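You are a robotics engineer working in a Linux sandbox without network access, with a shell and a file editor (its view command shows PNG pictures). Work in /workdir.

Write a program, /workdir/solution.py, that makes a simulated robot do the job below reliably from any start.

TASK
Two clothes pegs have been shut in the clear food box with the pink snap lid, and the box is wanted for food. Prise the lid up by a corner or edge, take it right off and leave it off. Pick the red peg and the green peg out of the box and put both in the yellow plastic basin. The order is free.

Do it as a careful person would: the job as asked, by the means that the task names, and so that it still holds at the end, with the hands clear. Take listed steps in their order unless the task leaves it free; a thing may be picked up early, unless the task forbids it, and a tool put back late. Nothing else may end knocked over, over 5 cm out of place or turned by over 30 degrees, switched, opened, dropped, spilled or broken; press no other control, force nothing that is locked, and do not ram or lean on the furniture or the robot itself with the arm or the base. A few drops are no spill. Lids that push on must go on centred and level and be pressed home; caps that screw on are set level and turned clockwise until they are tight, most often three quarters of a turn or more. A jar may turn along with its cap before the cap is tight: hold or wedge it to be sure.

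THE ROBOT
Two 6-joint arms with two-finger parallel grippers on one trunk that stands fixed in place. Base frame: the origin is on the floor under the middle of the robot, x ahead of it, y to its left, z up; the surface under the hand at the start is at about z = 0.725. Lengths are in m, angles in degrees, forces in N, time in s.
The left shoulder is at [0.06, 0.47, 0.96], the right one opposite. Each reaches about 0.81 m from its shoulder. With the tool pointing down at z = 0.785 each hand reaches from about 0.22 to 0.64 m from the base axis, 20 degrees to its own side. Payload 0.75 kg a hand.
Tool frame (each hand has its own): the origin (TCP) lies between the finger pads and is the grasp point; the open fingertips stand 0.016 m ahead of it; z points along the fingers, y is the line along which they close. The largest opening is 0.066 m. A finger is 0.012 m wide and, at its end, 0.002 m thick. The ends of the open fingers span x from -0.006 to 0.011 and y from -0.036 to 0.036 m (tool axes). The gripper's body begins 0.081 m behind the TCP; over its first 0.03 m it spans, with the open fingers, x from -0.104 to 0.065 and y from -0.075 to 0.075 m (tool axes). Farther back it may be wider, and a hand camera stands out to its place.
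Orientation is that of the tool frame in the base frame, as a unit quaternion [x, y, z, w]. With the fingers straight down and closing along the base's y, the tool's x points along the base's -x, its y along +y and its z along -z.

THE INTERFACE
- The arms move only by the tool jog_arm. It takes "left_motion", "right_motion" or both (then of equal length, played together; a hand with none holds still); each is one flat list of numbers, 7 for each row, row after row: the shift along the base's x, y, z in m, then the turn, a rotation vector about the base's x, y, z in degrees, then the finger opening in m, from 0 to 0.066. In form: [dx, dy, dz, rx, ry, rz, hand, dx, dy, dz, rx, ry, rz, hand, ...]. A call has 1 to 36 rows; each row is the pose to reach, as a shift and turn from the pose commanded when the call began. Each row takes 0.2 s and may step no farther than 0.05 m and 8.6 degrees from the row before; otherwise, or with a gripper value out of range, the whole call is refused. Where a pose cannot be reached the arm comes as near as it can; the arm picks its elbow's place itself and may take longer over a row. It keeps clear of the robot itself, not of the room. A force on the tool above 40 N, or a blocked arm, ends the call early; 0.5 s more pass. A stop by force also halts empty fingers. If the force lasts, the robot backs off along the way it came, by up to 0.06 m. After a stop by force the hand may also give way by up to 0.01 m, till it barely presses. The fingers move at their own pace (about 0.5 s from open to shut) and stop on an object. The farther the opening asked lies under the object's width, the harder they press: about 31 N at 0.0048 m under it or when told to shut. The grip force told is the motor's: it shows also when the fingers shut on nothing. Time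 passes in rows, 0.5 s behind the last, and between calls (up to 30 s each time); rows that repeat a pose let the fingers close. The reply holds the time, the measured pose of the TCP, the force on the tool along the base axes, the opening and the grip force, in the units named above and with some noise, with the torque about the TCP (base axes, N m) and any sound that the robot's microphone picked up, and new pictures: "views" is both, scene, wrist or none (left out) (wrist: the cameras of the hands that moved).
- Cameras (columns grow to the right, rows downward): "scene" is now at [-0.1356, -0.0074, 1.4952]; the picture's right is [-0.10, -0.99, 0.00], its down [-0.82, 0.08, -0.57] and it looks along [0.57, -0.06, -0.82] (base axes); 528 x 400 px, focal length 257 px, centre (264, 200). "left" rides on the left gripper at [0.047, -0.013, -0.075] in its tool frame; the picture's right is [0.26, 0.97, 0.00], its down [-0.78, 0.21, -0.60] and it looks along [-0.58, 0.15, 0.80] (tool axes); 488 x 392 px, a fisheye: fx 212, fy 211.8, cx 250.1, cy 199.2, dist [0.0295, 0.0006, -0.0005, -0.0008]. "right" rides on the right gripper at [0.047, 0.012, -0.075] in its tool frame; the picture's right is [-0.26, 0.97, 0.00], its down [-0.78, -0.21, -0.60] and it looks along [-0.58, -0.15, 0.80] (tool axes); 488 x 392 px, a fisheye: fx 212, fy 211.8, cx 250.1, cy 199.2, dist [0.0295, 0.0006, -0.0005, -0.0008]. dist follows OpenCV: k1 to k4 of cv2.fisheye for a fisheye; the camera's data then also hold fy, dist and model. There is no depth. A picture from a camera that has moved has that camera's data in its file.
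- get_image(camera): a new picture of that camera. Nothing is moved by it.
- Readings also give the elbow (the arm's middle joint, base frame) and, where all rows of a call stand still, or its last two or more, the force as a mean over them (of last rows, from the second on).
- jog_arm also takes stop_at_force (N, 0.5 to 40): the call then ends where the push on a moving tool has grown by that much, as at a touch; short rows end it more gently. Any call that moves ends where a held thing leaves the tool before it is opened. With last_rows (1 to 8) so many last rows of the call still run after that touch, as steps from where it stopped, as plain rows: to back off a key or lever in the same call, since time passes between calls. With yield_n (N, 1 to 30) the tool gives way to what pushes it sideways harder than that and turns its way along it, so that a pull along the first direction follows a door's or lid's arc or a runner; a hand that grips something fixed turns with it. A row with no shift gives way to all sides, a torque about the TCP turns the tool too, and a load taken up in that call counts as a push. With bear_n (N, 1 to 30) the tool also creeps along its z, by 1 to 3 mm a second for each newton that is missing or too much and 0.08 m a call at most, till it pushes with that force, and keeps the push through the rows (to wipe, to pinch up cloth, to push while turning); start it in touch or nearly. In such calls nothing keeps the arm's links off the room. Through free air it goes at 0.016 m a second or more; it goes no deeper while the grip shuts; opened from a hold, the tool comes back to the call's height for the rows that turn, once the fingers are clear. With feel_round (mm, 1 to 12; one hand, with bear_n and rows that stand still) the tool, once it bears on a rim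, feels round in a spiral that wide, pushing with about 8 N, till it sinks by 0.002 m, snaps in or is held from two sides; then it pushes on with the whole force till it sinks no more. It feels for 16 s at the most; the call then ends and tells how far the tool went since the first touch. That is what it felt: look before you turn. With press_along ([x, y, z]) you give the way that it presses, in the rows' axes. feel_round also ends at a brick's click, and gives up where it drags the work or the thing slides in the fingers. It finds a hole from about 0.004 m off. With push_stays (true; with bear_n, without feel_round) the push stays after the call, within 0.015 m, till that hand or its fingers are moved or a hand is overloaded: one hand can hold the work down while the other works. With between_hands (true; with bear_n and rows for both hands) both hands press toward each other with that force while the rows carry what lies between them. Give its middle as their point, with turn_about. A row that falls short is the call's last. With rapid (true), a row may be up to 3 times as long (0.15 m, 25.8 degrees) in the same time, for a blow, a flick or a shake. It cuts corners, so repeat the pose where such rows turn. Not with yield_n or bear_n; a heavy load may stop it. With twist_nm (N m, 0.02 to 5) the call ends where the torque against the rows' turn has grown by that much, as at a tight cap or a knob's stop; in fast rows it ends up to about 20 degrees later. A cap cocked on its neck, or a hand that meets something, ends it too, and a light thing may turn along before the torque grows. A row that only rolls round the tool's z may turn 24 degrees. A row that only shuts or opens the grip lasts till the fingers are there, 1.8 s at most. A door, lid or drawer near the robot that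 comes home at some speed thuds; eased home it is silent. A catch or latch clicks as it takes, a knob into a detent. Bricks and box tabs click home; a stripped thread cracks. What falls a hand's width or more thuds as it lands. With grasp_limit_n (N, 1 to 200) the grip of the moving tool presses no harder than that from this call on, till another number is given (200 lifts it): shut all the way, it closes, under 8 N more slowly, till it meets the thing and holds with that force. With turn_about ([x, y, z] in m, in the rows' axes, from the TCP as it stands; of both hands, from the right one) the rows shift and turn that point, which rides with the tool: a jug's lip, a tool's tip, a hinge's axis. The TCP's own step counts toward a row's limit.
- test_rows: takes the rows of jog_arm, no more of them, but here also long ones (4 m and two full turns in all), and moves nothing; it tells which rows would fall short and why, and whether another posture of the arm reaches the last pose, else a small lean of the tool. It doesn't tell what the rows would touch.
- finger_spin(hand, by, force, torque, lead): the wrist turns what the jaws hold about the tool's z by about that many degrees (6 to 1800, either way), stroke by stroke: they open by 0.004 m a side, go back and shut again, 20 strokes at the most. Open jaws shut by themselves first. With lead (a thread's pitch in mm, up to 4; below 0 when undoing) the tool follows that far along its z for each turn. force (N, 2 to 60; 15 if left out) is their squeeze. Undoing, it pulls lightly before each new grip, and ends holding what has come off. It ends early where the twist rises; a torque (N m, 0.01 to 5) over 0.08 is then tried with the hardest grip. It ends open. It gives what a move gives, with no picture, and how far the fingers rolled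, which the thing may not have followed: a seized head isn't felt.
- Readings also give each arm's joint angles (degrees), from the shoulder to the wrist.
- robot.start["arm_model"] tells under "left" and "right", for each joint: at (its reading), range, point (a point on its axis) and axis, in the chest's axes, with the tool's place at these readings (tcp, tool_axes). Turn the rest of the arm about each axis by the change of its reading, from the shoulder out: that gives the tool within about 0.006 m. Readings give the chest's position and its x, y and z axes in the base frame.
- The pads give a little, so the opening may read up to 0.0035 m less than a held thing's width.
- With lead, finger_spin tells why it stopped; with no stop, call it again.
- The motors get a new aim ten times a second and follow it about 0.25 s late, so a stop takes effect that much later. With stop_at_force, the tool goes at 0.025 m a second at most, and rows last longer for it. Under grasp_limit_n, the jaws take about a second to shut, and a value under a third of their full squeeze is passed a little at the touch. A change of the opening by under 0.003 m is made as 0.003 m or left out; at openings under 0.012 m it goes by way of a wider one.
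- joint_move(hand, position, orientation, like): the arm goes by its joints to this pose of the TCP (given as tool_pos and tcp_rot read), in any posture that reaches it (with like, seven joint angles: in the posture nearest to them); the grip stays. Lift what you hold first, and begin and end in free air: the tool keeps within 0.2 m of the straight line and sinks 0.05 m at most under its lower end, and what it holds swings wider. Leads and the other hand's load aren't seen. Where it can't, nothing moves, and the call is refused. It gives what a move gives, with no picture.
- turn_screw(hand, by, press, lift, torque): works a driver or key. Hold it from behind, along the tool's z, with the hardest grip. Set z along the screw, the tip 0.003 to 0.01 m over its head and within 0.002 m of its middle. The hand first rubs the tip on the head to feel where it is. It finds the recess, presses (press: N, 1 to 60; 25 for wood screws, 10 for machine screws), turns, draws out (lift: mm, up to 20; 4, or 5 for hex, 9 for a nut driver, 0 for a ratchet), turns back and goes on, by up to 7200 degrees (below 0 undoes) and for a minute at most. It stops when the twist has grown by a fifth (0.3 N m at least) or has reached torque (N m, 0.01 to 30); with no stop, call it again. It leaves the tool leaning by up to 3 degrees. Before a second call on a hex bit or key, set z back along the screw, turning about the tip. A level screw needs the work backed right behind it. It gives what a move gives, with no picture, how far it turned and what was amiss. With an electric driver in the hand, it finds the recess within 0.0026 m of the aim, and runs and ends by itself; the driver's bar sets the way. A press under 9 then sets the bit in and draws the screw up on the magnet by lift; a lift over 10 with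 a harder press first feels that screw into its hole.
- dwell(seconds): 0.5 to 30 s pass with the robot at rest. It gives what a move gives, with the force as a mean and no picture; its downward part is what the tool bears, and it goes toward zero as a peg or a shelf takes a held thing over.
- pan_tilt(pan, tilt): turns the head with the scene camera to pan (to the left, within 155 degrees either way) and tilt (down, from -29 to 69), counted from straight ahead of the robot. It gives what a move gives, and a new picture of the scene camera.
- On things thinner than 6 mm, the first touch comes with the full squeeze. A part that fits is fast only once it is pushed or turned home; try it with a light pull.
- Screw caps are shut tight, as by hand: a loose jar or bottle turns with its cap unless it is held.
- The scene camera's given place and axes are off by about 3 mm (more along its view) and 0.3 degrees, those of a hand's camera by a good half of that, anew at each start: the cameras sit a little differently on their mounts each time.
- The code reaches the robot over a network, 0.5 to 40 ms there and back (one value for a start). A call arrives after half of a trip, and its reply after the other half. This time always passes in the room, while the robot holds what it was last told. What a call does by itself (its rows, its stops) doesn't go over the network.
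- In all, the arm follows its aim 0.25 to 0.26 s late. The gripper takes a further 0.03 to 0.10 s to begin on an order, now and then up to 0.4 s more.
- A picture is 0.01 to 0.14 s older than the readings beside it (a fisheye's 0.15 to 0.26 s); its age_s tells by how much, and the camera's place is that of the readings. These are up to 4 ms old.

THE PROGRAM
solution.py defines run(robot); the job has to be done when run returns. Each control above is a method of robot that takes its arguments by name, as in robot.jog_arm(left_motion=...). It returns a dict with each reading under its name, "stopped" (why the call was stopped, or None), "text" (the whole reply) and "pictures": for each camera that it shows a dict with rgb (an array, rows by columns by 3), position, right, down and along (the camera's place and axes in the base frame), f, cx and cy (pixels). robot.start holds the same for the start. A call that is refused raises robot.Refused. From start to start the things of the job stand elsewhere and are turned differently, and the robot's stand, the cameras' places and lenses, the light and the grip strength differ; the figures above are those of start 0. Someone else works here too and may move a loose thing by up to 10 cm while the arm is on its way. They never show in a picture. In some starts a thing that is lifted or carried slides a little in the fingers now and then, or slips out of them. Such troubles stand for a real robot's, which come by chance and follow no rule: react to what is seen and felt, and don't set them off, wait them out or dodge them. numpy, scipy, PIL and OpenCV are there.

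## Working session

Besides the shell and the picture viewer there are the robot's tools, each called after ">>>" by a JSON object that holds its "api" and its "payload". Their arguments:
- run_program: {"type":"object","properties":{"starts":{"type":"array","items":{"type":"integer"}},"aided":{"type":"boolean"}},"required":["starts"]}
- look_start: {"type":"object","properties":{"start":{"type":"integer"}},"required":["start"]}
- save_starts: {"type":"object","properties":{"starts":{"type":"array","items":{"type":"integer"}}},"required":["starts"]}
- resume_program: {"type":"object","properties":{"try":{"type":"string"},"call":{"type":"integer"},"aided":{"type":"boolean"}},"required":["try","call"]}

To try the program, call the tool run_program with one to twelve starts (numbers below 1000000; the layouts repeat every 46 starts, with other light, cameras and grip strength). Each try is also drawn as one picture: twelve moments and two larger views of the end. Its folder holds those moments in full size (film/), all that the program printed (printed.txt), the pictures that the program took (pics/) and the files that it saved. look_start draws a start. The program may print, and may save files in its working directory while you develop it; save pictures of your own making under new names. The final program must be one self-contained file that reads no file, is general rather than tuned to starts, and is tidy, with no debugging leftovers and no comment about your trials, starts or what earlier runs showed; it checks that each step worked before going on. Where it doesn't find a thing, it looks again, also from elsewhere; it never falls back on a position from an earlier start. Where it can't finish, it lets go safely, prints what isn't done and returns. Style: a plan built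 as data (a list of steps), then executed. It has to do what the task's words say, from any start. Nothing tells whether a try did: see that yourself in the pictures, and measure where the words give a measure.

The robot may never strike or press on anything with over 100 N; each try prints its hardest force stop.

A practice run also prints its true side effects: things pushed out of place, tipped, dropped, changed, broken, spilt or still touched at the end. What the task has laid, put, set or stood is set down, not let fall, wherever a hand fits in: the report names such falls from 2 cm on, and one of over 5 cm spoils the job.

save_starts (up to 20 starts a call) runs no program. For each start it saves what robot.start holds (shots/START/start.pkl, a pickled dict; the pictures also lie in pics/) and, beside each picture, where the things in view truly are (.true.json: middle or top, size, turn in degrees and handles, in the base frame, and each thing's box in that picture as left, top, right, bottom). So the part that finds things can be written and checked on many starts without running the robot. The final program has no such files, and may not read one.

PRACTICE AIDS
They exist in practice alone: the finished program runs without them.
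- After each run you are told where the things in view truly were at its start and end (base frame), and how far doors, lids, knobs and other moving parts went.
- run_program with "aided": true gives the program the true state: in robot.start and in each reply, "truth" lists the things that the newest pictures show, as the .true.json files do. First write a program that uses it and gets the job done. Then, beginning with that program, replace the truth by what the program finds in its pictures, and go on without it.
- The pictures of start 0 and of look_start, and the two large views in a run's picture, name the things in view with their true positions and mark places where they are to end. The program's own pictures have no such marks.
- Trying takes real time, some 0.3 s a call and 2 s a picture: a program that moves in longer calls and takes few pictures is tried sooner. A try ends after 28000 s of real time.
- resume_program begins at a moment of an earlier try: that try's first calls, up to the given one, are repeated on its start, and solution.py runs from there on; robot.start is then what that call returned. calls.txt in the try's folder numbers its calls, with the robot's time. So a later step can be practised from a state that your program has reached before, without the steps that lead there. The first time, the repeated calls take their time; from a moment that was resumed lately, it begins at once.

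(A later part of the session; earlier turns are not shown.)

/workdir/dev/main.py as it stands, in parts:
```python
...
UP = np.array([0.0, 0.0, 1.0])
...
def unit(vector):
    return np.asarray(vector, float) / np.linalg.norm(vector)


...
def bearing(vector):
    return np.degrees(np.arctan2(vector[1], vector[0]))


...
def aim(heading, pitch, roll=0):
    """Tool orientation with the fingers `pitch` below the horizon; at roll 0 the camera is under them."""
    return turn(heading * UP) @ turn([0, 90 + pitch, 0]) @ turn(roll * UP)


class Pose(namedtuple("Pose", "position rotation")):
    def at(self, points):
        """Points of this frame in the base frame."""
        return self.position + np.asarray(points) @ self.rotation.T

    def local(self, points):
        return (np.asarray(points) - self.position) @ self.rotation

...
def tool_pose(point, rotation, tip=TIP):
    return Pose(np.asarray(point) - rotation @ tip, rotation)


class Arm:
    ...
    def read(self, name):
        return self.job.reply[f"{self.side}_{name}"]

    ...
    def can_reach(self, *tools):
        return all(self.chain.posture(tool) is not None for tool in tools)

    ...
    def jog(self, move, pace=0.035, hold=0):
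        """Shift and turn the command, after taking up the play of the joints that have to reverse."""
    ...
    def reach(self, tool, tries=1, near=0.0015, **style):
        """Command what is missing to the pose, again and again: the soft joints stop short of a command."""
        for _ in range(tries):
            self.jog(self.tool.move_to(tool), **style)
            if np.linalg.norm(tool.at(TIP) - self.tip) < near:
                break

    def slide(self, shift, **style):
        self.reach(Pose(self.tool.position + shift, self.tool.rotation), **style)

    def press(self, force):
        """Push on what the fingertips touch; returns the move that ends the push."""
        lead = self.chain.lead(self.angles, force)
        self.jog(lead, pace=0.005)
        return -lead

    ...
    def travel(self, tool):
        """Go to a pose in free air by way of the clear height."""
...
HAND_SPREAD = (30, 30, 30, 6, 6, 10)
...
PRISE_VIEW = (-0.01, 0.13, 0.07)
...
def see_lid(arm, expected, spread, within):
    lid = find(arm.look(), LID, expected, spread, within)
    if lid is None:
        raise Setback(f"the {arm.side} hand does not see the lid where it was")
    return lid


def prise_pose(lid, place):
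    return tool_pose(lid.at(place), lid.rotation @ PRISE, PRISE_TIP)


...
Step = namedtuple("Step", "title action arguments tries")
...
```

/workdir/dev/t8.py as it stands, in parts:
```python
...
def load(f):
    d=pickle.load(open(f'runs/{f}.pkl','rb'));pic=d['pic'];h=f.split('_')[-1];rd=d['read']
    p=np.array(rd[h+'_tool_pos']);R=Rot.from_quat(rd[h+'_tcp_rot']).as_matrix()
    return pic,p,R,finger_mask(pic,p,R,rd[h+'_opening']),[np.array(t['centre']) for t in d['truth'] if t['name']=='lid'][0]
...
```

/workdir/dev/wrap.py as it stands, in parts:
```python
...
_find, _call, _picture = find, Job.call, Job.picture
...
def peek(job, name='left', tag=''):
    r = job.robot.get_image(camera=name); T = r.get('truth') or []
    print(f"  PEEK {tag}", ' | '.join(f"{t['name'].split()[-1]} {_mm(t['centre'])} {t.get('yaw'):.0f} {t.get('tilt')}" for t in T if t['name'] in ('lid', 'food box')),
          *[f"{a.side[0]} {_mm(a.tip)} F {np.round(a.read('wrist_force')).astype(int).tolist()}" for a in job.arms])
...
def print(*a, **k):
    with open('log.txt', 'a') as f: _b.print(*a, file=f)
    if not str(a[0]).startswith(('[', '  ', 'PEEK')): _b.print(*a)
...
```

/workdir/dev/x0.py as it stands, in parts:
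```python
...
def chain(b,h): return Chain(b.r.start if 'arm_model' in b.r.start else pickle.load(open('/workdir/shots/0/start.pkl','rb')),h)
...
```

```bash
cd /workdir && cat dev/wrap.py && cat dev/f3.py && cat dev/mk3.sh
```

```text
# ---- development logging
import pickle as _pickle, time as _time
np.set_printoptions(precision=3, suppress=True, linewidth=220)
_find, _call, _picture = find, Job.call, Job.picture
_state = dict(n=0, truth=None)
def _mm(v): return (np.asarray(v) * 1000).round().astype(int).tolist()
def find(picture, shape, guess, spread, within):
    t = _time.process_time(); pose = _find(picture, shape, guess, spread, within)
    _pickle.dump(dict(n=picture.n, shape=shape.name, guess=tuple(guess), spread=spread, within=within, pose=pose and tuple(pose)), open('finds.pkl', 'ab'))
    print(f"   FIND #{picture.n} {shape.name}", pose and (_mm(pose.position), rotvec_of(pose.rotation).round(1).tolist(), 'moved', _mm(pose.position - guess.position)), round(_time.process_time() - t, 1))
    return pose
def _log_call(self, control, **a):
    try: _call(self, control, **a)
    finally:
        R = self.reply
        for side in ([a['hand']] if 'hand' in a else [k[:-7] for k in a if k.endswith('_motion')]):
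            arm = self.left if side == 'left' else self.right
            m = a.get(side + '_motion')
            import inspect
            who = [f.function for f in inspect.stack()[2:7] if f.function not in ('jog', 'reach', 'carry_out', 'run', '<genexpr>')][:2]
            print(f"[{R['clock']}] {'<'.join(who)} {side[0]}", 'JM' if m is None else _mm(m[-7:-4]), '->', _mm(arm.tip), 'F', np.round(arm.read('wrist_force')).astype(int).tolist(), arm.read('opening'), 'q', arm.angles.round().astype(int).tolist() if m is None else '', R.get('heard') or '', R['stopped'] or '')
def _log_picture(self, control, name, **a):
    r = getattr(self.robot, control)(**a); p = Picture(r['pictures'][name], self.gains[name]); _state['n'] += 1; p.n = _state['n']
    side = name if name != 'scene' else 'left'
    _pickle.dump(dict(pic=r['pictures'][name], gains=self.gains[name], name=name, read={k: v for k, v in self.reply.items() if k not in ('pictures', 'text')}, truth=r.get('truth')), open(f'p{p.n:02d}.pkl', 'wb'))
    T = r.get('truth') or []
    print(f"  PIC #{p.n} {name}", ' | '.join(f"{t['name'].split()[-1]} {_mm(t['centre'])} {t.get('yaw'):.0f} {t.get('tilt')}" for t in T if t['name'] in ('lid', 'food box', 'plastic basin', 'clothes peg')))
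    return p
Job.call, Job.picture = _log_call, _log_picture
def peek(job, name='left', tag=''):
    r = job.robot.get_image(camera=name); T = r.get('truth') or []
    print(f"  PEEK {tag}", ' | '.join(f"{t['name'].split()[-1]} {_mm(t['centre'])} {t.get('yaw'):.0f} {t.get('tilt')}" for t in T if t['name'] in ('lid', 'food box')),
          *[f"{a.side[0]} {_mm(a.tip)} F {np.round(a.read('wrist_force')).astype(int).tolist()}" for a in job.arms])
import builtins as _b
def print(*a, **k):
    with open('log.txt', 'a') as f: _b.print(*a, file=f)
    if not str(a[0]).startswith(('[', '  ', 'PEEK')): _b.print(*a)
_MODEL = {'left': {'at': [44.19, 22.69, 0.0, 79.33, 0.0, 78.6, 44.02], 'range': [[-175.0, 175.0], [-104.0, 70.0], [0.0, 0.0], [2.0, 178.0], [-175.0, 175.0], [-105.0, 126.0], [-175.0, 175.0]], 'point': [[0.06, 0.47, -0.048], [0.06, 0.47, 0.0], [0.06, 0.47, 0.0], [0.1824, 0.351, 0.2538], [0.3226, 0.2147, 0.2122], [0.3927, 0.1465, 0.1913], [0.3919, 0.1473, 0.0866]], 'axis': [[0.0, 0.0, -1.0], [0.6971, 0.717, 0.0], [0.0, 0.0, 0.0], [0.6971, 0.717, 0.0], [-0.7013, 0.6818, 0.2082], [0.6971, 0.717, 0.0001], [0.0077, -0.0076, 0.9999]], 'slides': [False, False, False, False, False, False, False], 'tcp': [0.3913, 0.148, -0.0084], 'tool_axes': [[-1.0, 0.0022, 0.007], [0.0023, 1.0, 0.0076], [-0.0069, 0.0076, -0.9999]]}, 'right': {'at': [41.0, 9.61, 0.0, 89.81, 0.01, 81.16, 40.82], 'range': [[-175.0, 175.0], [-104.0, 70.0], [0.0, 0.0], [2.0, 178.0], [-175.0, 175.0], [-105.0, 126.0], [-175.0, 175.0]], 'point': [[0.06, -0.47, -0.0481], [0.06, -0.47, 0.0], [0.06, -0.47, 0.0], [0.1421, -0.3986, 0.2858], [0.291, -0.2692, 0.2531], [0.3655, -0.2045, 0.2367], [0.3647, -0.2052, 0.132]], 'axis': [[0.0, 0.0, 1.0], [-0.656, 0.7548, 0.0], [0.0, 0.0, 0.0], [-0.656, 0.7548, 0.0], [0.7446, 0.6472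, -0.1637], [-0.656, 0.7548, 0.0001], [-0.0078, -0.0066, -0.9999]], 'slides': [False, False, False, False, False, False, False], 'tcp': [0.364, -0.2058, 0.037], 'tool_axes': [[-1.0, -0.0021, 0.007], [-0.0022, 1.0, -0.0066], [-0.007, -0.0066, -1.0]]}}
_init = Job.__init__
def _resume_init(self, robot):
    if 'arm_model' not in robot.start:
        robot.start['arm_model'] = _MODEL
        robot.start.setdefault('chest position', [0, 0, 0.96]); robot.start.setdefault('chest axes', np.eye(3).tolist())
        robot.start['pictures'] = {n: robot.get_image(camera=n)['pictures'][n] for n in ('left', 'right', 'scene')}
    _init(self, robot)
Job.__init__ = _resume_init

BLOCK_PATH = [(-0.02, -0.12, 0.09), (-0.01, -0.11, 0.035), (0, -0.09, -0.016), (0, -0.074, -0.017)]
def prise_lid(job):
    left, right = job.arms
    block = block_rotation(right, job.lid)
    if block is None: raise Setback('far')
    left.opening, right.opening = 0.008, 0
    left.travel(prise_pose(job.lid, PRISE_VIEW))
    right.travel(tool_pose(job.lid.at(BLOCK_PATH[0]), block, BLOCK_TIP))
    lid, far_view = (see_lid(arm, job.lid, HAND_SPREAD, 0.05) for arm in job.arms)
    right.reach(tool_pose(far_view.at(BLOCK_PATH[1]), block, BLOCK_TIP), tries=2, near=0.005)
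    far_view = see_lid(right, far_view, CLOSE_SPREAD, 0.02)
    for place in BLOCK_PATH[2:]:
        right.reach(tool_pose(far_view.at(place), block, BLOCK_TIP), tries=2, near=0.003, pace=0.015)
    for place in PRISE_PATH:
        lid = see_lid(left, lid, HAND_SPREAD, 0.02)
        left.reach(prise_pose(lid, place), tries=2, near=0.003, pace=0.012)
    push = 14 * unit(lid.rotation[:, 1] * [1, 1, 0])
    leads = [arm.chain.lead(arm.angles, force - 2 * UP) for arm, force in ((left, -push), (right, push))]
    def lead_both(sign):
        job.call("jog_arm", **{f"{arm.side}_motion": np.ravel([[*(sign * lead * k / 4), arm.opening] for k in (1, 2, 3, 4)]).tolist() for arm, lead in zip(job.arms, leads)})
    peek(job, tag='touch')
    lead_both(1)
    peek(job, tag="squeezed"); lid = see_lid(left, lid, HAND_SPREAD, 0.01)
    print('PEEK tips', _mm(lid.local(left.tool.at(PRISE_TIP))), (left.tool.rotation[:, 1] @ lid.rotation).round(2), _mm(far_view.local(right.tool.at(BLOCK_TIP))), 'play', left.play, right.play)
    left.grip(0.055)
    peek(job, tag=f'opened {job.heard("pop")}')
    lead_both(-1)
    right.slide(-0.02 * far_view.rotation[:, 1])
    leave_end_wall(left, lid)
    peek(job, tag='off')
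PLAN = [Step("find", survey, (), 1), Step("prise", prise_lid, (), 1)]
cd /workdir; cat dev/main.py dev/wrap.py dev/$1.py > solution.py
```

```bash
cd /workdir && for r in runs/026_start* runs/031_start*; do echo == $r; grep -E "PEEK" $r/log.txt | cut -c1-220; done
```

```text
== runs/026_start0
  PEEK touch box [451, 23, 789] 91 0 | lid [451, 23, 816] 91 0 l [462, 102, 800] F [-8, 7, 7] r [452, -58, 795] F [-7, -7, 4]
PEEK tips [-1, 75, -19] [-0.73 -0.12 -0.67] [1, -74, -17] play [ 0.15  -0.412 -0.51 ] [ 0.15 -0.2  -0.65]
  PEEK squeezed box [452, 23, 789] 90 0 | lid [452, 23, 816] 90 0 l [463, 102, 797] F [-9, 17, 6] r [453, -58, 795] F [-6, -17, 7]
  PEEK opened False box [453, 22, 789] 90 0 | lid [453, 22, 816] 90 0 l [463, 102, 795] F [-8, 16, 6] r [454, -58, 795] F [-5, -15, 7]
  PEEK off box [453, 21, 789] 91 0 | lid [453, 21, 816] 91 0 l [451, 157, 889] F [10, -5, -12] r [452, -78, 793] F [13, 9, -10]
== runs/026_start1
  PEEK touch box [408, 100, 789] 90 0 | lid [408, 100, 816] 90 0 l [426, 192, 793] F [-8, 5, 8] r [404, 25, 792] F [-6, -8, 5]
PEEK tips [-38, 73, -15] [-0.74 -0.04 -0.68] [-9, -65, -18] play [ 0.033 -0.467 -0.454] [ 0.15  -0.428 -0.65 ]
  PEEK squeezed box [449, 100, 789] 96 0 | lid [449, 100, 816] 96 0 l [423, 184, 794] F [-7, 3, 5] r [395, 33, 793] F [-5, -7, 4]
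  PEEK opened False box [455, 98, 792] 92 3 | lid [455, 97, 819] 92 3 l [423, 184, 794] F [0, 2, 6] r [395, 33, 793] F [-4, -5, 4]
  PEEK off box [454, 108, 789] 90 0 | lid [454, 108, 816] 90 0 l [441, 245, 883] F [10, -4, -11] r [403, 2, 788] F [9, 10, -10]
== runs/026_start2
  PEEK touch box [400, 110, 789] 90 0 | lid [400, 110, 816] 90 0 l [398, 184, 795] F [-7, 7, 5] r [399, 32, 791] F [-5, -8, 4]
== runs/026_start3
  PEEK touch box [487, 52, 789] 90 0 | lid [487, 52, 816] 90 0 l [488, 135, 785] F [-8, 5, 8] r [480, -20, 794] F [-8, -6, 4]
PEEK tips [-6, 75, -17] [-0.72 -0.16 -0.68] [-1, -72, -18] play [ 0.15  -0.271 -0.503] [ 0.001 -0.2   -0.65 ]
  PEEK squeezed box [491, 52, 789] 87 0 | lid [491, 52, 816] 87 0 l [489, 135, 783] F [-7, 12, 8] r [479, -19, 794] F [-4, -12, 5]
  PEEK opened False box [491, 52, 789] 87 0 | lid [491, 52, 816] 87 0 l [489, 135, 782] F [-5, 12, 6] r [480, -19, 794] F [-4, -12, 5]
  PEEK off box [491, 51, 789] 88 0 | lid [491, 51, 816] 88 0 l [492, 186, 874] F [10, -3, -9] r [480, -42, 793] F [11, 8, -9]
== runs/026_start4
  PEEK touch box [400, 83, 789] 90 0 | lid [400, 83, 816] 90 0 l [392, 152, 796] F [-8, 5, 9] r [414, -2, 806] F [-6, -6, 4]
PEEK tips [-1, 73, -16] [-0.73 -0.12 -0.68] [3, -71, -17] play [ 0.141 -0.375 -0.314] [ 0.15  -0.555 -0.316]
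  PEEK squeezed box [401, 84, 789] 90 0 | lid [401, 84, 816] 90 0 l [393, 151, 796] F [-7, 12, 11] r [415, -1, 807] F [-4, -13, 6]
  PEEK opened False box [403, 84, 790] 89 1 | lid [402, 83, 818] 89 1 l [394, 151, 794] F [-4, 12, 6] r [415, -2, 807] F [-6, -16, 6]
  PEEK off box [403, 88, 789] 90 0 | lid [403, 88, 816] 90 0 l [388, 208, 885] F [8, -4, -11] r [415, -24, 801] F [9, 8, -10]
== runs/026_start5
  PEEK touch box [526, 154, 789] 90 0 | lid [526, 154, 816] 90 0 l [536, 234, 804] F [-6, 3, 6] r [529, 75, 797] F [-14, -12, 5]
PEEK tips [0, 73, -19] [-0.73 -0.12 -0.67] [0, -72, -17] play [ 0.147 -0.313 -0.364] [ 0.124 -0.2   -0.65 ]
  PEEK squeezed box [525, 155, 789] 89 0 | lid [525, 155, 816] 89 0 l [535, 233, 799] F [-3, 11, 4] r [528, 77, 798] F [-20, -24, 7]
  PEEK opened False box [526, 154, 790] 89 0 | lid [526, 154, 817] 89 0 l [534, 232, 797] F [-4, 9, 4] r [529, 76, 798] F [-16, -23, 6]
  PEEK off box [526, 155, 789] 89 0 | lid [526, 155, 816] 89 0 l [524, 291, 888] F [12, 0, -9] r [527, 54, 789] F [23, 19, -10]
== runs/031_start46
  PEEK touch box [450, 23, 789] 90 0 | lid [450, 23, 816] 90 0 l [461, 103, 801] F [-8, 7, 8] r [453, -60, 797] F [-6, -3, 4]
  PEEK squeezed box [450, 22, 789] 90 0 | lid [450, 22, 816] 90 0 l [460, 101, 798] F [-10, 12, 9] r [452, -59, 796] F [-8, -14, 6]
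PEEK tips [0, 74, -20] [-0.73 -0.11 -0.67] [1, -72, -16] play [ 0.05  -0.806 -0.5  ] [-0.15  -0.2   -0.551]
  PEEK opened False box [450, 22, 793] 90 3 | lid [451, 21, 821] 90 3 l [462, 102, 798] F [-6, 17, 9] r [453, -59, 796] F [-6, -13, 5]
  PEEK off box [450, 22, 789] 91 0 | lid [450, 22, 816] 91 0 l [448, 155, 892] F [8, -4, -11] r [452, -81, 794] F [12, 8, -9]
== runs/031_start47
  PEEK touch box [408, 104, 789] 90 0 | lid [408, 104, 816] 90 0 l [423, 197, 795] F [-9, 4, 8] r [403, 27, 794] F [-4, -5, 4]
  PEEK squeezed box [407, 104, 789] 89 1 | lid [407, 104, 817] 89 1 l [424, 196, 794] F [-5, 11, 7] r [400, 29, 794] F [-6, -15, 6]
PEEK tips [2, 73, -18] [-0.73 -0.12 -0.67] [-3, -72, -17] play [-0.15  -0.227 -0.65 ] [ 0.118 -0.2   -0.65 ]
  PEEK opened False box [405, 104, 804] 88 6 | lid [407, 105, 832] 88 6 l [423, 195, 793] F [-3, 8, 8] r [399, 30, 795] F [-7, -12, 5]
  PEEK off box [407, 105, 789] 91 0 | lid [407, 105, 816] 91 0 l [410, 251, 887] F [10, -2, -11] r [403, 6, 792] F [10, 11, -9]
== runs/031_start48
  PEEK touch box [400, 110, 789] 90 0 | lid [400, 110, 816] 90 0 l [396, 185, 797] F [-7, 4, 10] r [397, 31, 793] F [-5, -7, 4]
  PEEK squeezed box [402, 110, 791] 91 2 | lid [401, 111, 818] 91 2 l [397, 184, 797] F [-6, 10, 6] r [396, 32, 792] F [-6, -14, 6]
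PEEK tips [0, 72, -16] [-0.73 -0.09 -0.68] [-1, -73, -18] play [-0.119 -0.537 -0.316] [ 0.07 -0.2  -0.65]
  PEEK opened False box [435, 108, 796] 75 6 | lid [437, 106, 823] 75 6 l [391, 178, 796] F [-5, 2, 7] r [390, 38, 793] F [-9, -9, 4]
  PEEK off box [437, 112, 789] 70 0 | lid [437, 112, 816] 70 0 l [386, 241, 883] F [8, -3, -11] r [396, 11, 789] F [11, 11, -9]
== runs/031_start49
  PEEK touch box [487, 55, 789] 90 0 | lid [487, 55, 816] 90 0 l [485, 139, 788] F [-9, 5, 8] r [480, -16, 793] F [-4, -4, 4]
  PEEK squeezed box [512, 47, 792] 113 3 | lid [511, 48, 820] 113 3 l [479, 130, 787] F [-9, 4, 5] r [469, -6, 792] F [-8, -8, 3]
== runs/031_start93
  PEEK touch box [408, 100, 789] 90 0 | lid [408, 100, 816] 90 0 l [424, 194, 793] F [-7, 4, 8] r [403, 22, 793] F [-7, -8, 4]
  PEEK squeezed box [424, 100, 802] 89 18 | lid [433, 101, 829] 89 18 l [421, 190, 792] F [-7, 6, 5] r [396, 27, 792] F [-11, -13, 6]
== runs/031_start94
  PEEK touch box [400, 109, 789] 90 0 | lid [400, 109, 816] 90 0 l [398, 186, 794] F [-7, 4, 8] r [399, 31, 790] F [-6, -7, 5]
  PEEK squeezed box [402, 109, 791] 91 2 | lid [402, 110, 819] 91 2 l [399, 183, 793] F [-3, 8, 8] r [397, 32, 788] F [-8, -16, 4]
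PEEK tips [-1, 73, -15] [-0.73 -0.08 -0.68] [-1, -71, -19] play [ 0.15  -0.31  -0.604] [ 0.15  -0.423 -0.445]
  PEEK opened False box [408, 111, 796] 88 5 | lid [406, 110, 823] 88 5 l [397, 182, 793] F [-4, 11, 11] r [395, 34, 788] F [-7, -14, 4]
  PEEK off box [411, 116, 789] 91 0 | lid [411, 116, 816] 91 0 l [389, 242, 880] F [9, -2, -12] r [399, 10, 785] F [8, 11, -9]
```

```bash
cd /workdir && for r in runs/016_start0 runs/017_start0; do echo == $r; tail -40 $r/printed.txt | cut -c1-260; done; grep -n -B12 -A6 -i "pop" runs/020_start6/log.txt runs/020_start6/printed.txt 2>/dev/null | cut -c1-220 | head -60
```

```text
== runs/016_start0
     lid [465.  22. 821.] [-1.2 -2.1  2.1] 0.18 tip [  1.   75.3 -18.3] y [-0.72 -0.15 -0.68] lid [0.455, 0.02, 0.817] 91.0 1 box [0.455, 0.02, 0.79] 91.0 1
[22.8] open l [465.3 115.1 801.6] e [4.  0.6 2.9] re [-0.7 -0.2  0.4] F [-11.1, 25.9, 9.9] T [-0.41, -0.1, 0.0] 0.0233 0.0  
     lid [466.  21. 821.] [-1.5 -2.1  3.1] 0.18 tip [  6.1  76.2 -15.1] y [-0.72 -0.14 -0.68] lid [0.456, 0.02, 0.817] 92.0 1 box [0.456, 0.019, 0.79] 92.0 1
       food box [0.456, 0.019, 0.79] 92.0 1 [0.76, 0.82]
       lid [0.456, 0.02, 0.817] 92.0 1 [0.811, 0.824]
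[24.0] open l [462.5 112.8 799.6] e [ 1.2 -1.7  0.9] re [ 0.1 -0.6 -0.3] F [-6.2, 21.0, 6.6] T [-0.07, 0.03, -0.16] 0.0396 0.1  {'heard': 'pop'}
     lid [501.  25. 850.] [ 4.7 -5.2 63.9] 0.42 tip [ 41.5  62.2 -55. ] y [-0.54  0.52 -0.66] lid [0.454, 0.019, 0.837] 93.0 12 box [0.455, 0.018, 0.791] 93.0 2
       food box [0.455, 0.018, 0.791] 93.0 2 [0.759, 0.823]
       lid [0.455, 0.019, 0.837] 93.0 12 [0.815, 0.859]
== runs/017_start0
     lid [461.  22. 820.] [-0.5 -2.1  1.4] 0.2 tip [  0.8  75.7 -18.5] y [-0.72 -0.15 -0.67] lid [0.451, 0.021, 0.816] 90.0 0 box [0.451, 0.021, 0.789] 90.0 0
[17.7]  r [451.3 -73.9 803.3] e [1.3 2.1 3.9] re [ 0.1 -0.5  0.1] F [0.0, 2.3, 5.0] T [-0.4, -0.07, -0.21] 0.0 24.4  
[18.4] fix r [450.3 -74.9 799.5] e [1.6 3.2 4. ] re [ 0.2 -0.7  0.2] F [2.4, 4.7, 5.5] T [-0.42, -0.04, -0.15] 0.0 24.4  
[19.1]  r [446.2 -72.3 795.1] e [-2.2 -2.1 -0.3] re [ 0.  -0.   0.3] F [-9.7, -10.9, 7.2] T [0.38, 0.04, 0.19] 0.0 24.5  
[19.8] fix r [451.7 -69.7 796.3] e [-0.5 -4.8 -3.4] re [-0.2  0.3 -0.2] F [-12.0, -13.6, 8.0] T [0.46, 0.05, 0.27] 0.0 24.2  
     lid [464.  22. 820.] [-0.8 -2.   3.4] 0.24 tip [  0.4  75.1 -19. ] y [-0.72 -0.12 -0.68] lid [0.455, 0.021, 0.817] 93.0 0 box [0.455, 0.02, 0.789] 93.0 0
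[20.9] sq l [460.7 115.9 798. ] e [ 4.7  6.  -3.8] re [0.3 0.2 1.6] F [-4.3, 11.8, 8.0] T [0.02, 0.01, -0.17] 0.007 0.0  
[20.9] sq r [454.3 -67.8 798.4] e [ 4.6 -9.8 -5.9] re [-0.7  0.4 -0.8] F [-12.6, -19.1, 8.2] T [0.32, 0.07, 0.15] 0.0 24.1  
     lid [467.  24. 821.] [-1.6 -2.1  3.8] 0.21 tip [  0.4  75.1 -19. ] y [-0.72 -0.12 -0.68] lid [0.457, 0.022, 0.818] 92.0 1 box [0.457, 0.021, 0.79] 92.0 1
[22.1] open l [462.1 116.5 798.7] e [ 6.1  6.6 -3.1] re [0.3 0.1 1.9] F [-6.1, 12.9, 8.6] T [0.29, 0.18, 0.06] 0.0386 0.1  {'heard': 'pop'}
     lid [468.  24. 825.] [-2.7 -2.7  5.1] 0.18 tip [  2.2  75.4 -21.1] y [-0.73 -0.09 -0.68] lid [0.458, 0.023, 0.822] 94.0 2 box [0.458, 0.022, 0.792] 95.0 3
       food box [0.458, 0.022, 0.792] 95.0 3 [0.759, 0.825]
       lid [0.458, 0.023, 0.822] 94.0 2 [0.814, 0.83]
runs/020_start6/printed.txt-32-  PIC #6 left box [450, 192, 789] 90 0 | peg [441, 186, 769] 90 0 | basin [591, -131, 751] -66 0 | lid [450, 192, 816] 90 0 | peg [651, 385, 730] 90 0
runs/020_start6/printed.txt-33-   FIND #6 lid ([464, 200, 824], [-2.8, 3.4, 3.9], 'moved', [3, 4, -2]) 0.1
runs/020_start6/printed.txt-34-[27.4] touch_end_wall<prise_lid l [2, -7, -21] -> [460, 292, 800] F [-9, 1, 8] 0.0079 q   
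runs/020_start6/printed.txt-35-[28.3] look<see_lid l [0, 0, 0] -> [460, 291, 800] F [-9, 0, 7] 0.0079 q   
runs/020_start6/printed.txt-36-  PIC #7 left box [450, 192, 789] 90 0 | peg [441, 186, 769] 90 0 | basin [591, -131, 751] -66 0 | lid [450, 192, 816] 90 0 | peg [651, 385, 730] 90 0
runs/020_start6/printed.txt-37-   FIND #7 lid ([465, 201, 823], [-2.6, 3.4, 3.9], 'moved', [1, 1, -1]) 0.0
runs/020_start6/printed.txt-38-[29.4] touch_end_wall<prise_lid l [2, -13, -1] -> [462, 279, 801] F [-7, 2, 7] 0.0079 q   
runs/020_start6/printed.txt-39-[30.3] look<see_lid l [0, 0, 0] -> [462, 279, 801] F [-7, 2, 7] 0.0079 q   
runs/020_start6/printed.txt-40-  PIC #8 left box [450, 192, 789] 90 0 | peg [441, 186, 769] 90 0 | basin [591, -131, 751] -66 0 | lid [450, 192, 816] 90 0 | peg [651, 385, 730] 90 0
runs/020_start6/printed.txt-41-   FIND #8 lid ([465, 201, 822], [-2.7, 3.4, 4.0], 'moved', [-1, 0, -1]) 0.1
runs/020_start6/printed.txt-42-[31.9] prise_lid<<module> l [-7, -17, 2] -> [465, 279, 800] F [-7, 17, 8] 0.0072 q   
runs/020_start6/printed.txt-43-[31.9] prise_lid<<module> r [-23, 23, 18] -> [453, 119, 789] F [-2, -20, 3] 0.0 q   
runs/020_start6/printed.txt:44:[33.4] grip<prise_lid l [0, 0, 0] -> [465, 279, 800] F [-7, 17, 7] 0.0396 q  pop 
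runs/020_start6/printed.txt-45-[34.8] prise_lid<<module> l [7, 17, -2] -> [463, 278, 799] F [-5, -1, 7] 0.0403 q   
runs/020_start6/printed.txt-46-[34.8] prise_lid<<module> r [23, -23, -18] -> [452, 119, 788] F [4, 6, 2] 0.0 q   
runs/020_start6/printed.txt-47-[35.5] slide<prise_lid r [0, -20, 0] -> [448, 96, 766] F [16, 18, -9] 0.0 q   
runs/020_start6/printed.txt-48-[36.3] slide<prise_lid r [4, 2, 21] -> [450, 96, 778] F [6, 8, -10] 0.0 q   
runs/020_start6/printed.txt-49-[37.0] slide<leave_end_wall l [-2, 30, -1] -> [464, 307, 799] F [2, 0, 5] 0.0403 q   
runs/020_start6/printed.txt-50-[38.2] leave_end_wall<prise_lid l [-11, 29, 84] -> [451, 336, 874] F [10, 1, -10] 0.0403 q   
```

```bash
cd /workdir && python3 -c "
import json
d=json.load(open('shots/0/pics/000_scene.true.json')) if __import__('os').path.exists('shots/0/pics/000_scene.true.json') else None
print(json.dumps(d)[:3000])
"; ls shots/0 shots/0/pics; ls runs/031_start46
```

```text
{"time_s": 0.0, "things": [{"name": "food box", "centre": [0.45, 0.02, 0.789], "size": [0.151, 0.108, 0.057], "yaw": 90.0, "tilt": 0, "foot_top_z": [0.76, 0.817], "box": [220, 184, 261, 196]}, {"name": "plastic basin", "centre": [0.364, -0.228, 0.751], "size": [0.14, 0.14, 0.051], "yaw": -159.0, "tilt": 0, "foot_top_z": [0.725, 0.776], "box": [291, 178, 336, 214]}, {"name": "lid", "centre": [0.45, 0.02, 0.816], "size": [0.163, 0.116, 0.01], "yaw": 90.0, "tilt": 0, "foot_top_z": [0.811, 0.821], "box": [216, 160, 263, 189]}, {"name": "round chopping board", "centre": [0.47, 0.02, 0.742], "size": [0.28, 0.28, 0.035], "yaw": 90.0, "tilt": 0, "foot_top_z": [0.725, 0.76], "box": [202, 152, 278, 217]}, {"name": "clothes peg", "centre": [0.651, 0.214, 0.73], "size": [0.011, 0.062, 0.011], "yaw": 90.0, "tilt": 0, "foot_top_z": [0.725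, 0.736]}, {"name": "clothes peg jaw", "centre": [0.651, 0.225, 0.73], "moves": "turns", "axis": [0.0, 0.0, 1.0], "pivot": [0.65, 0.22, 0.73], "now": -0.0, "shut_open": [0.0, 26.0]}]}
shots/0:
pics
start.pkl

shots/0/pics:
000_left.json
000_left.png
000_left.true.json
000_right.json
000_right.png
000_right.true.json
000_scene.json
000_scene.png
000_scene.true.json
calls.txt
film
film.png
finds.pkl
log.txt
p01.pkl
p02.pkl
p03.pkl
p04.pkl
p05.pkl
p06.pkl
p07.pkl
p08.pkl
pics
printed.txt
solution.py
```

```bash
cd /workdir && cat dev/f4.py dev/f5.py; for r in runs/027_start1 runs/028_start1 runs/029_start1 runs/030_start1; do echo == $r; grep -E "PEEK" $r/log.txt | cut -c1-200; done
```

```text
def run(robot):
    job = Job(robot); left, right = job.arms
    left.opening, right.opening = 0.008, 0
    push = N * np.array([0, 1., 0])
    leads = [arm.chain.lead(arm.angles, force - D * UP) for arm, force in ((left, -push), (right, push))]
    _call(job, "jog_arm", **{f"{arm.side}_motion": np.ravel([[*(lead * (k + 1) / ROWS), arm.opening] for k in range(ROWS)]).tolist() for arm, lead in zip(job.arms, leads)})
    for k in range(4):
        peek(job, tag=f'{k} {np.round(left.tip*1000,1)} {np.round(right.tip*1000,1)} {left.read("opening")} {right.read("opening")}')
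        _call(job, "dwell", seconds=1)
    left.grip(0.055)
    peek(job, tag=f'opened {job.heard("pop")}')

def truth(job):
    T = job.robot.get_image(camera='left')['truth']
    t = next(t for t in T if t['name'] == 'lid')
    return Pose(np.array(t['centre']), turn((t['yaw'] - 90) * UP)), t['tilt']
def run(robot):
    job = Job(robot); left, right = job.arms
    left.opening, right.opening = 0.008, 0
    lid, _ = truth(job)
    # where the true lid lies in each arm's readings
    offs = [left.tool.at(PRISE_TIP) - lid.at((0, 0.0755, -0.018)), right.tool.at(BLOCK_TIP) - lid.at((0, -0.0735, -0.018))]
    base = [left.tool.rotation, right.tool.rotation]
    for name, o in TRIALS:
        lid, _ = truth(job)
        left.opening, right.opening = o.get('lo', 0.008), o.get('ro', 0)
        Rs = [base[0] @ turn(o.get('lroll', 0) * UP), base[1] @ turn([0, o.get('rpitch', 0), 0]) @ turn(o.get('rroll', 0) * UP)]
        spots = [np.array([o.get('x', 0), 0.0765, o.get('lz', -0.018)]), np.array([o.get('x', 0), o.get('ry', -0.0745), o.get('rz', -0.018)])]
        for out in (0.018, 0):
            for arm, off, R, spot, tip, sg in zip(job.arms, offs, Rs, spots, (PRISE_TIP, BLOCK_TIP), (1, -1)):
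                if out: arm.slide(np.array([0, sg * out, 0]))
                arm.reach(tool_pose(lid.at(spot + [0, sg * out, 0]) + off, lid.rotation @ R, tip), tries=2, near=0.003, pace=0.01)
        lid, _ = truth(job)
        push = 16 * lid.rotation[:, 1]
        leads = [arm.chain.lead(arm.angles, force - 1 * UP) for arm, force in ((left, -push), (right, push))]
        res = []; done = 0
        for k in range(6):
            _call(job, "jog_arm", **{f"{arm.side}_motion": np.ravel([[*(lead / 6), arm.opening]]).tolist() for arm, lead in zip(job.arms, leads)}); done += 1
            if k == 0: continue
            now, tilt = truth(job); d = now.position - lid.position
            res.append(f"{_mm(d)} t{tilt} F{left.read('wrist_force')[1]:.0f}")
            if abs(d[0]) > 0.008 or tilt > 6: break
        print(name, _mm(lid.position), round(lid.heading), '|', ' '.join(res))
        _call(job, "jog_arm", **{f"{arm.side}_motion": np.ravel([[*(-lead * done / 6 * k / 3), arm.opening] for k in (1, 2, 3)]).tolist() for arm, lead in zip(job.arms, leads)})
TRIALS = [('x+10', dict(x=0.01)), ('x-10', dict(x=-0.01)), ('skirt', dict(rz=0, ry=-0.08)), ('rz-30', dict(rz=-0.03)), ('lz-28', dict(lz=-0.028)),
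          ('base', {}), ('lo20', dict(lo=0.02)), ('lo0', dict(lo=0)), ('lroll+30', dict(lroll=30, lz=-0.022)), ('lroll-45', dict(lroll=-45)), ('rroll90', dict(rroll=90)), ('base', {})]
== runs/027_start1
  PEEK 0 [426.5 191.9 792.8] [403.5  24.6 791.1] box [408, 100, 789] 90 0 | lid [408, 100, 816] 90 0 l [426, 192, 793] F [-6, 6, 6] r [403, 25, 791] F [-9, -13, 5]
  PEEK 1 [426.6 191.8 792. ] [403.8  24.6 791. ] box [408, 100, 789] 90 0 | lid [408, 100, 816] 90 0 l [427, 192, 792] F [-5, 6, 9] r [404, 25, 791] F [-5, -10, 4]
  PEEK 2 [427.1 191.7 792.1] [402.9  25.  790.3] box [411, 100, 790] 90 1 | lid [411, 100, 818] 90 1 l [427, 192, 792] F [-6, 9, 8] r [403, 25, 790] F [-8, -13, 6]
  PEEK 3 [426.2 190.9 792.2] [402.9  25.4 790.5] box [427, 100, 792] 90 4 | lid [429, 100, 820] 90 4 l [426, 191, 792] F [-7, 6, 8] r [403, 25, 791] F [-6, -11, 6]
  PEEK 4 [425.5 189.1 792.2] [400.8  27.1 790.6] box [429, 100, 803] 89 19 | lid [438, 100, 829] 89 19 l [426, 189, 792] F [-2, 6, 6] r [401, 27, 791] F [-6, -10, 4]
  PEEK 5 [424.7 188.2 792.3] [400.2  27.8 790.7] box [433, 100, 808] 90 27 | lid [446, 100, 832] 90 27 l [425, 188, 792] F [-8, 7, 8] r [400, 28, 791] F [-10, -14, 5]
  PEEK 6 [425.  188.2 792.3] [400.3  28.  790.8] box [434, 100, 808] 90 28 | lid [446, 101, 832] 90 28 l [425, 188, 792] F [-6, 8, 7] r [400, 28, 791] F [-8, -14, 4]
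  PEEK 7 [425.8 188.6 792.3] [400.5  28.5 791.5] box [434, 100, 808] 90 28 | lid [447, 101, 833] 90 28 l [426, 189, 792] F [-6, 7, 6] r [400, 28, 792] F [-6, -13, 5]
  PEEK 8 [425.5 188.6 792.3] [400.7  28.5 791.6] box [434, 100, 808] 90 28 | lid [447, 101, 833] 90 28 l [426, 189, 792] F [-3, 9, 4] r [401, 28, 792] F [-7, -15, 4]
  PEEK 9 [426.1 188.7 792.2] [400.7  28.7 791.6] box [435, 100, 808] 89 28 | lid [447, 101, 833] 89 28 l [426, 189, 792] F [-2, 11, 4] r [401, 29, 792] F [-5, -14, 5]
== runs/028_start1
  PEEK start box [408, 100, 789] 90 0 | lid [408, 100, 816] 90 0 l [427, 192, 793] F [-7, 5, 8] r [403, 24, 791] F [-8, -9, 5]
  PEEK 0 [426.8 191.9 792.8] [403.3  24.1 790.3] 0.0087 0.0141 box [408, 100, 789] 90 0 | lid [408, 100, 816] 90 0 l [427, 192, 793] F [-5, 6, 6] r [403, 24, 790] F [-9, -11, 6]
  PEEK 1 [426.8 191.8 792. ] [403.   24.3 790.2] 0.0087 0.0141 box [408, 100, 789] 88 0 | lid [408, 100, 816] 88 0 l [427, 192, 792] F [-6, 6, 9] r [403, 24, 790] F [-9, -11, 4]
  PEEK 2 [426.4 191.4 792. ] [403.   24.5 790.2] 0.0087 0.0141 box [413, 99, 791] 88 2 | lid [414, 99, 818] 88 2 l [426, 191, 792] F [-9, 7, 8] r [403, 25, 790] F [-9, -13, 5]
  PEEK 3 [425.5 189.1 792.2] [401.8  25.9 790.5] 0.0087 0.0141 box [423, 99, 802] 88 17 | lid [431, 99, 828] 88 17 l [426, 189, 792] F [-4, 7, 7] r [402, 26, 790] F [-11, -14, 5]
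  PEEK 4 [424.4 187.2 792.3] [398.5  28.8 790.7] 0.0087 0.0141 box [440, 100, 802] 89 19 | lid [449, 100, 828] 89 19 l [424, 187, 792] F [-5, 4, 7] r [398, 29, 791] F [-6, -9, 4]
  PEEK 5 [422.8 185.1 792.3] [396.7  31.2 791.3] 0.0087 0.0141 box [451, 100, 789] 87 0 | lid [451, 100, 817] 87 0 l [423, 185, 792] F [-4, 3, 7] r [397, 31, 791] F [-9, -13, 4]
  PEEK 6 [421.4 182.9 792.4] [395.5  32.8 792.9] 0.0087 0.0141 box [453, 101, 789] 85 0 | lid [453, 101, 816] 85 0 l [421, 183, 792] F [-5, 4, 7] r [396, 33, 793] F [-8, -10, 5]
  PEEK 7 [420.7 182.3 792.2] [394.2  33.9 792.7] 0.0087 0.0141 box [453, 101, 789] 84 0 | lid [453, 101, 816] 84 0 l [421, 182, 792] F [-7, 4, 5] r [394, 34, 793] F [-7, -9, 3]
  PEEK 8 [419.7 181.3 792.2] [393.   35.  792.6] 0.0087 0.0141 box [453, 101, 789] 83 0 | lid [453, 101, 816] 83 0 l [420, 181, 792] F [-7, 4, 6] r [393, 35, 793] F [-5, -8, 2]
== runs/029_start1
  PEEK 0 [418.  180.4 791.1] [390.4  36.  792.4] 0.0087 0.0 box [464, 97, 816] 87 64 | lid [489, 96, 828] 87 64 l [418, 180, 791] F [-8, 4, 7] r [390, 36, 792] F [-10, -12, 6]
  PEEK 1 [417.6 179.5 791.2] [390.4  36.6 792.6] 0.0087 0.0 box [438, 99, 811] 86 36 | lid [454, 98, 833] 86 36 l [418, 180, 791] F [-6, 4, 6] r [390, 37, 793] F [-8, -10, 5]
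  PEEK 2 [417.9 179.3 791.2] [390.6  36.9 792.8] 0.0087 0.0 box [438, 99, 811] 86 36 | lid [454, 98, 833] 86 36 l [418, 179, 791] F [-6, 3, 4] r [391, 37, 793] F [-7, -10, 6]
  PEEK 3 [418.1 179.1 791.2] [390.8  37.1 792.9] 0.0087 0.0 box [438, 99, 811] 86 36 | lid [455, 98, 833] 86 36 l [418, 179, 791] F [-5, 3, 6] r [391, 37, 793] F [-6, -8, 5]
  PEEK opened False box [448, 97, 814] 70 38 | lid [463, 89, 836] 70 38 l [421, 180, 794] F [-2, 5, 8] r [390, 38, 793] F [-4, -6, 4]
== runs/030_start1
```

```bash
cd /workdir && cat runs/030_start1/printed.txt | cut -c1-220; ls runs/029_start1/film runs/027_start1/film runs/027_start1/pics
```

```text
x+10 [408, 101, 816] 0 | [-1, 0, 2] t1 F2 [-18, 1, 8] t10 F4
x-10 [399, 101, 816] 1 | [0, -1, 0] t0 F5 [0, -1, 1] t1 F8 [-1, 0, 4] t3 F8 [-1, 0, 4] t4 F9 [25, 0, 16] t26 F6
skirt [424, 101, 816] -17 | [0, 1, 0] t0 F-1 [2, 2, 1] t1 F2 [2, 2, 1] t1 F2 [2, 2, 1] t1 F4 [2, 2, 1] t1 F6
rz-30 [428, 103, 816] -15 | [0, 0, 0] t0 F-1 [0, 1, 0] t0 F1 [2, 1, 0] t0 F2 [26, -7, 9] t12 F1
lz-28 [445, 101, 816] -17 | [0, 0, 0] t0 F-2 [1, 1, 1] t0 F-0 [0, 3, 4] t3 F1 [-2, 3, 6] t5 F2 [-39, 16, 18] t21 F2
base [397, 115, 816] -8 | [0, 0, 0] t0 F4 [1, 0, 0] t0 F4 [2, 0, 2] t1 F5 [10, -1, 11] t16 F5
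lo20 [399, 115, 816] -6 | [0, 1, 0] t0 F4 [3, 2, 2] t2 F4 [23, -3, 6] t6 F6
lo0 [433, 111, 816] -16 | [0, 1, 0] t0 F-1 [0, 2, 0] t0 F-0 [12, 0, 5] t5 F1
lroll+30 [455, 108, 816] -19 | [0, 0, 0] t0 F-2 [0, 1, 0] t0 F-1 [-2, 3, 4] t3 F2 [-25, 11, 8] t10 F0
lroll-45 [432, 117, 816] -24 | [0, 0, 0] t0 F3 [4, -1, 1] t1 F4 [5, -1, 1] t1 F6 [18, -6, 4] t4 F8
rroll90 [449, 112, 816] -20 | [1, 2, 1] t0 F0 [2, 3, 1] t1 F2 [2, 3, 1] t1 F3 [2, 2, 1] t1 F6 [3, 3, 1] t1 F8
base [453, 114, 816] -22 | [0, 2, 1] t0 F-0 [0, 2, 1] t1 F-1 [0, 2, 1] t1 F2 [0, 3, 1] t1 F4 [39, -15, 1] t1 F-0
runs/027_start1/film:
00_0s.png
01_5s.png
02_5s.png
03_10s.png
04_16s.png
05_16s.png
06_22s.png
07_22s.png
08_27s.png
09_33s.png
10_33s.png
11_38s.png

runs/027_start1/pics:
034_left.json
034_left.png
036_left.json
036_left.png
037_right.json
037_right.png
039_left.json
039_left.png
040_right.json
040_right.png
042_left.json
042_left.png
043_right.json
043_right.png
046_left.json
046_left.png
047_right.json
047_right.png
049_left.json
049_left.png
050_right.json
050_right.png
052_left.json
052_left.png
053_right.json
053_right.png
055_left.json
055_left.png
056_right.json
056_right.png
058_left.json
058_left.png
059_right.json
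059_right.png
061_left.json
061_left.png
062_right.json
062_right.png
064_left.json
064_left.png
065_right.json
065_right.png

runs/029_start1/film:
00_30s.png
01_30s.png
02_30s.png
03_35s.png
04_35s.png
05_35s.png
06_35s.png
07_35s.png
08_35s.png
09_38s.png
10_38s.png
11_38s.png
```

```bash
cd /workdir && cat dev/f1.py; grep -E "PEEK" runs/025_start0/log.txt | cut -c1-200 | head -30
```

```text
HOLD_TIP = np.array([0.0086, 0.0, 0.016])
HOLD_PATH = [(-0.02, -0.09, 0.10), (0, -0.068, 0.03), (0, -0.068, 0.004)]
def hold_rotation(arm, lid):
    radial = bearing(lid.at(HOLD_PATH[-1]) - arm.chain.shoulder)
    for pitch in (60, 55, 50, 45, 40, 35, 30, 25):
        rotation = aim(radial, pitch)
        if arm.can_reach(*(tool_pose(lid.at(place), rotation, HOLD_TIP) for place in [*HOLD_PATH, (0, -0.05, -0.015)])):
            print('pitch', pitch)
            return rotation

def prise_lid(job):
    left, right = job.arms
    block = hold_rotation(right, job.lid)
    left.opening, right.opening = 0.008, 0
    left.travel(prise_pose(job.lid, PRISE_VIEW))
    right.travel(tool_pose(job.lid.at(HOLD_PATH[0]), block, HOLD_TIP))
    lid, far_view = (see_lid(arm, job.lid, HAND_SPREAD, 0.05) for arm in job.arms)
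    right.reach(tool_pose(far_view.at(HOLD_PATH[1]), block, HOLD_TIP), tries=2, near=0.005)
    far_view = see_lid(right, far_view, CLOSE_SPREAD, 0.02)
    right.reach(tool_pose(far_view.at(HOLD_PATH[2]), block, HOLD_TIP), tries=1, near=0.003, pace=0.01)
    unpress = right.press(np.array([0, 4, -18.]))
    peek(job, tag='pressed')
    for push in (12, 16, 20, 24, 28):
        left.grip(0.008)
        for place in PRISE_PATH[(push > 12) * 1:]:
            lid = see_lid(left, lid, HAND_SPREAD, 0.02)
            left.reach(prise_pose(lid, place), tries=1, pace=0.012)
        unpush = left.press(-push * unit(lid.rotation[:, 1] * [1, 1, 0]))
        lid = see_lid(left, lid, HAND_SPREAD, 0.02)
        print('PUSH', push, 'tip', _mm(lid.local(left.tool.at(PRISE_TIP))), 'y', (left.tool.rotation[:, 1] @ lid.rotation).round(2))
        left.grip(0.04)
        peek(job, tag='opened')
        left.jog(unpush)
        peek(job, tag='eased')
        if job.heard('pop'): break
    right.jog(unpress)
    peek(job, tag='right eased')
    right.slide(0.03 * UP)
    leave_end_wall(left, lid)
    peek(job, tag='left off')
PLAN = [Step("find", survey, (), 1), Step("prise", prise_lid, (), 1)]grep: runs/025_start0/log.txt: No such file or directory
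```

```bash
cd /workdir && cat > dev/f6.py <<'EOF'

HOLD_TIP = np.array([0.0086, 0.0, 0.016])
HOLD_PATH = [(-0.02, -0.07, 0.10), (0, -0.01, 0.03), (0, -0.01, 0.004)]
def hold_rotation(arm, lid):
    radial = bearing(lid.at(HOLD_PATH[-1]) - arm.chain.shoulder)
    for pitch in (60, 55, 50, 45, 40, 35, 30, 25):
        rotation = aim(radial, pitch)
        if arm.can_reach(*(tool_pose(lid.at(place), rotation, HOLD_TIP) for place in [*HOLD_PATH, (0, 0, -0.015)])):
            return rotation
def raw(job, arm, move, n=3, hold=3):
    rows = [[*(np.array(move) * (k + 1) / n), arm.opening] for k in range(n)] + [[*move, arm.opening]] * hold
    _call(job, "jog_arm", **{f"{arm.side}_motion": np.ravel(rows).tolist()})
def prise_lid(job):
    left, right = job.arms
    block = hold_rotation(right, job.lid)
    left.opening, right.opening = 0.0, 0
    left.travel(prise_pose(job.lid, PRISE_VIEW))
    right.travel(tool_pose(job.lid.at(HOLD_PATH[0]), block, HOLD_TIP))
    lid, far_view = (see_lid(arm, job.lid, HAND_SPREAD, 0.05) for arm in job.arms)
    right.reach(tool_pose(far_view.at(HOLD_PATH[1]), block, HOLD_TIP), tries=2, near=0.005)
    right.reach(tool_pose(far_view.at(HOLD_PATH[2]), block, HOLD_TIP), tries=1, near=0.003, pace=0.01)
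    unpress = right.press(np.array([0, 4, -20.]))
    peek(job, tag='pressed')
    for place in [(0, 0.10, 0.005), (0, 0.09, -0.025), (0, 0.083, -0.025)]:
        lid = see_lid(left, lid, HAND_SPREAD, 0.02)
        left.reach(prise_pose(lid, place), tries=2, pace=0.012)
    def sweep(tag):
        for axis, amp in ((0, 0.014), (2, 0.014)):
            out = []
            for d in (1, -2, 2, -1):
                raw(job, left, np.eye(6)[axis] * d * amp, n=4)
                out.append(f"{np.round(lid.local(left.tip) * 1000, 1).tolist()} F{np.round(left.read('wrist_force')).astype(int).tolist()}")
            print(tag, 'xyz'[axis], *out)
        peek(job, tag=tag)
    sweep('free')
    left.reach(prise_pose(lid, (0, 0.074, -0.025)), tries=2, pace=0.012)
    lead = left.chain.lead(left.angles, -12 * unit(lid.rotation[:, 1] * [1, 1, 0]))
    raw(job, left, lead)
    print('pushed', np.round(lid.local(left.tip) * 1000, 1).tolist(), left.read('wrist_force'))
    sweep('push')
    raw(job, left, -lead)
    left.slide(0.02 * lid.rotation[:, 1])
    right.jog(unpress)
    right.slide(0.03 * UP)
PLAN = [Step("find", survey, (), 1), Step("prise", prise_lid, (), 1)]
EOF
sh dev/mk3.sh f6
```

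```text
(no output)
```

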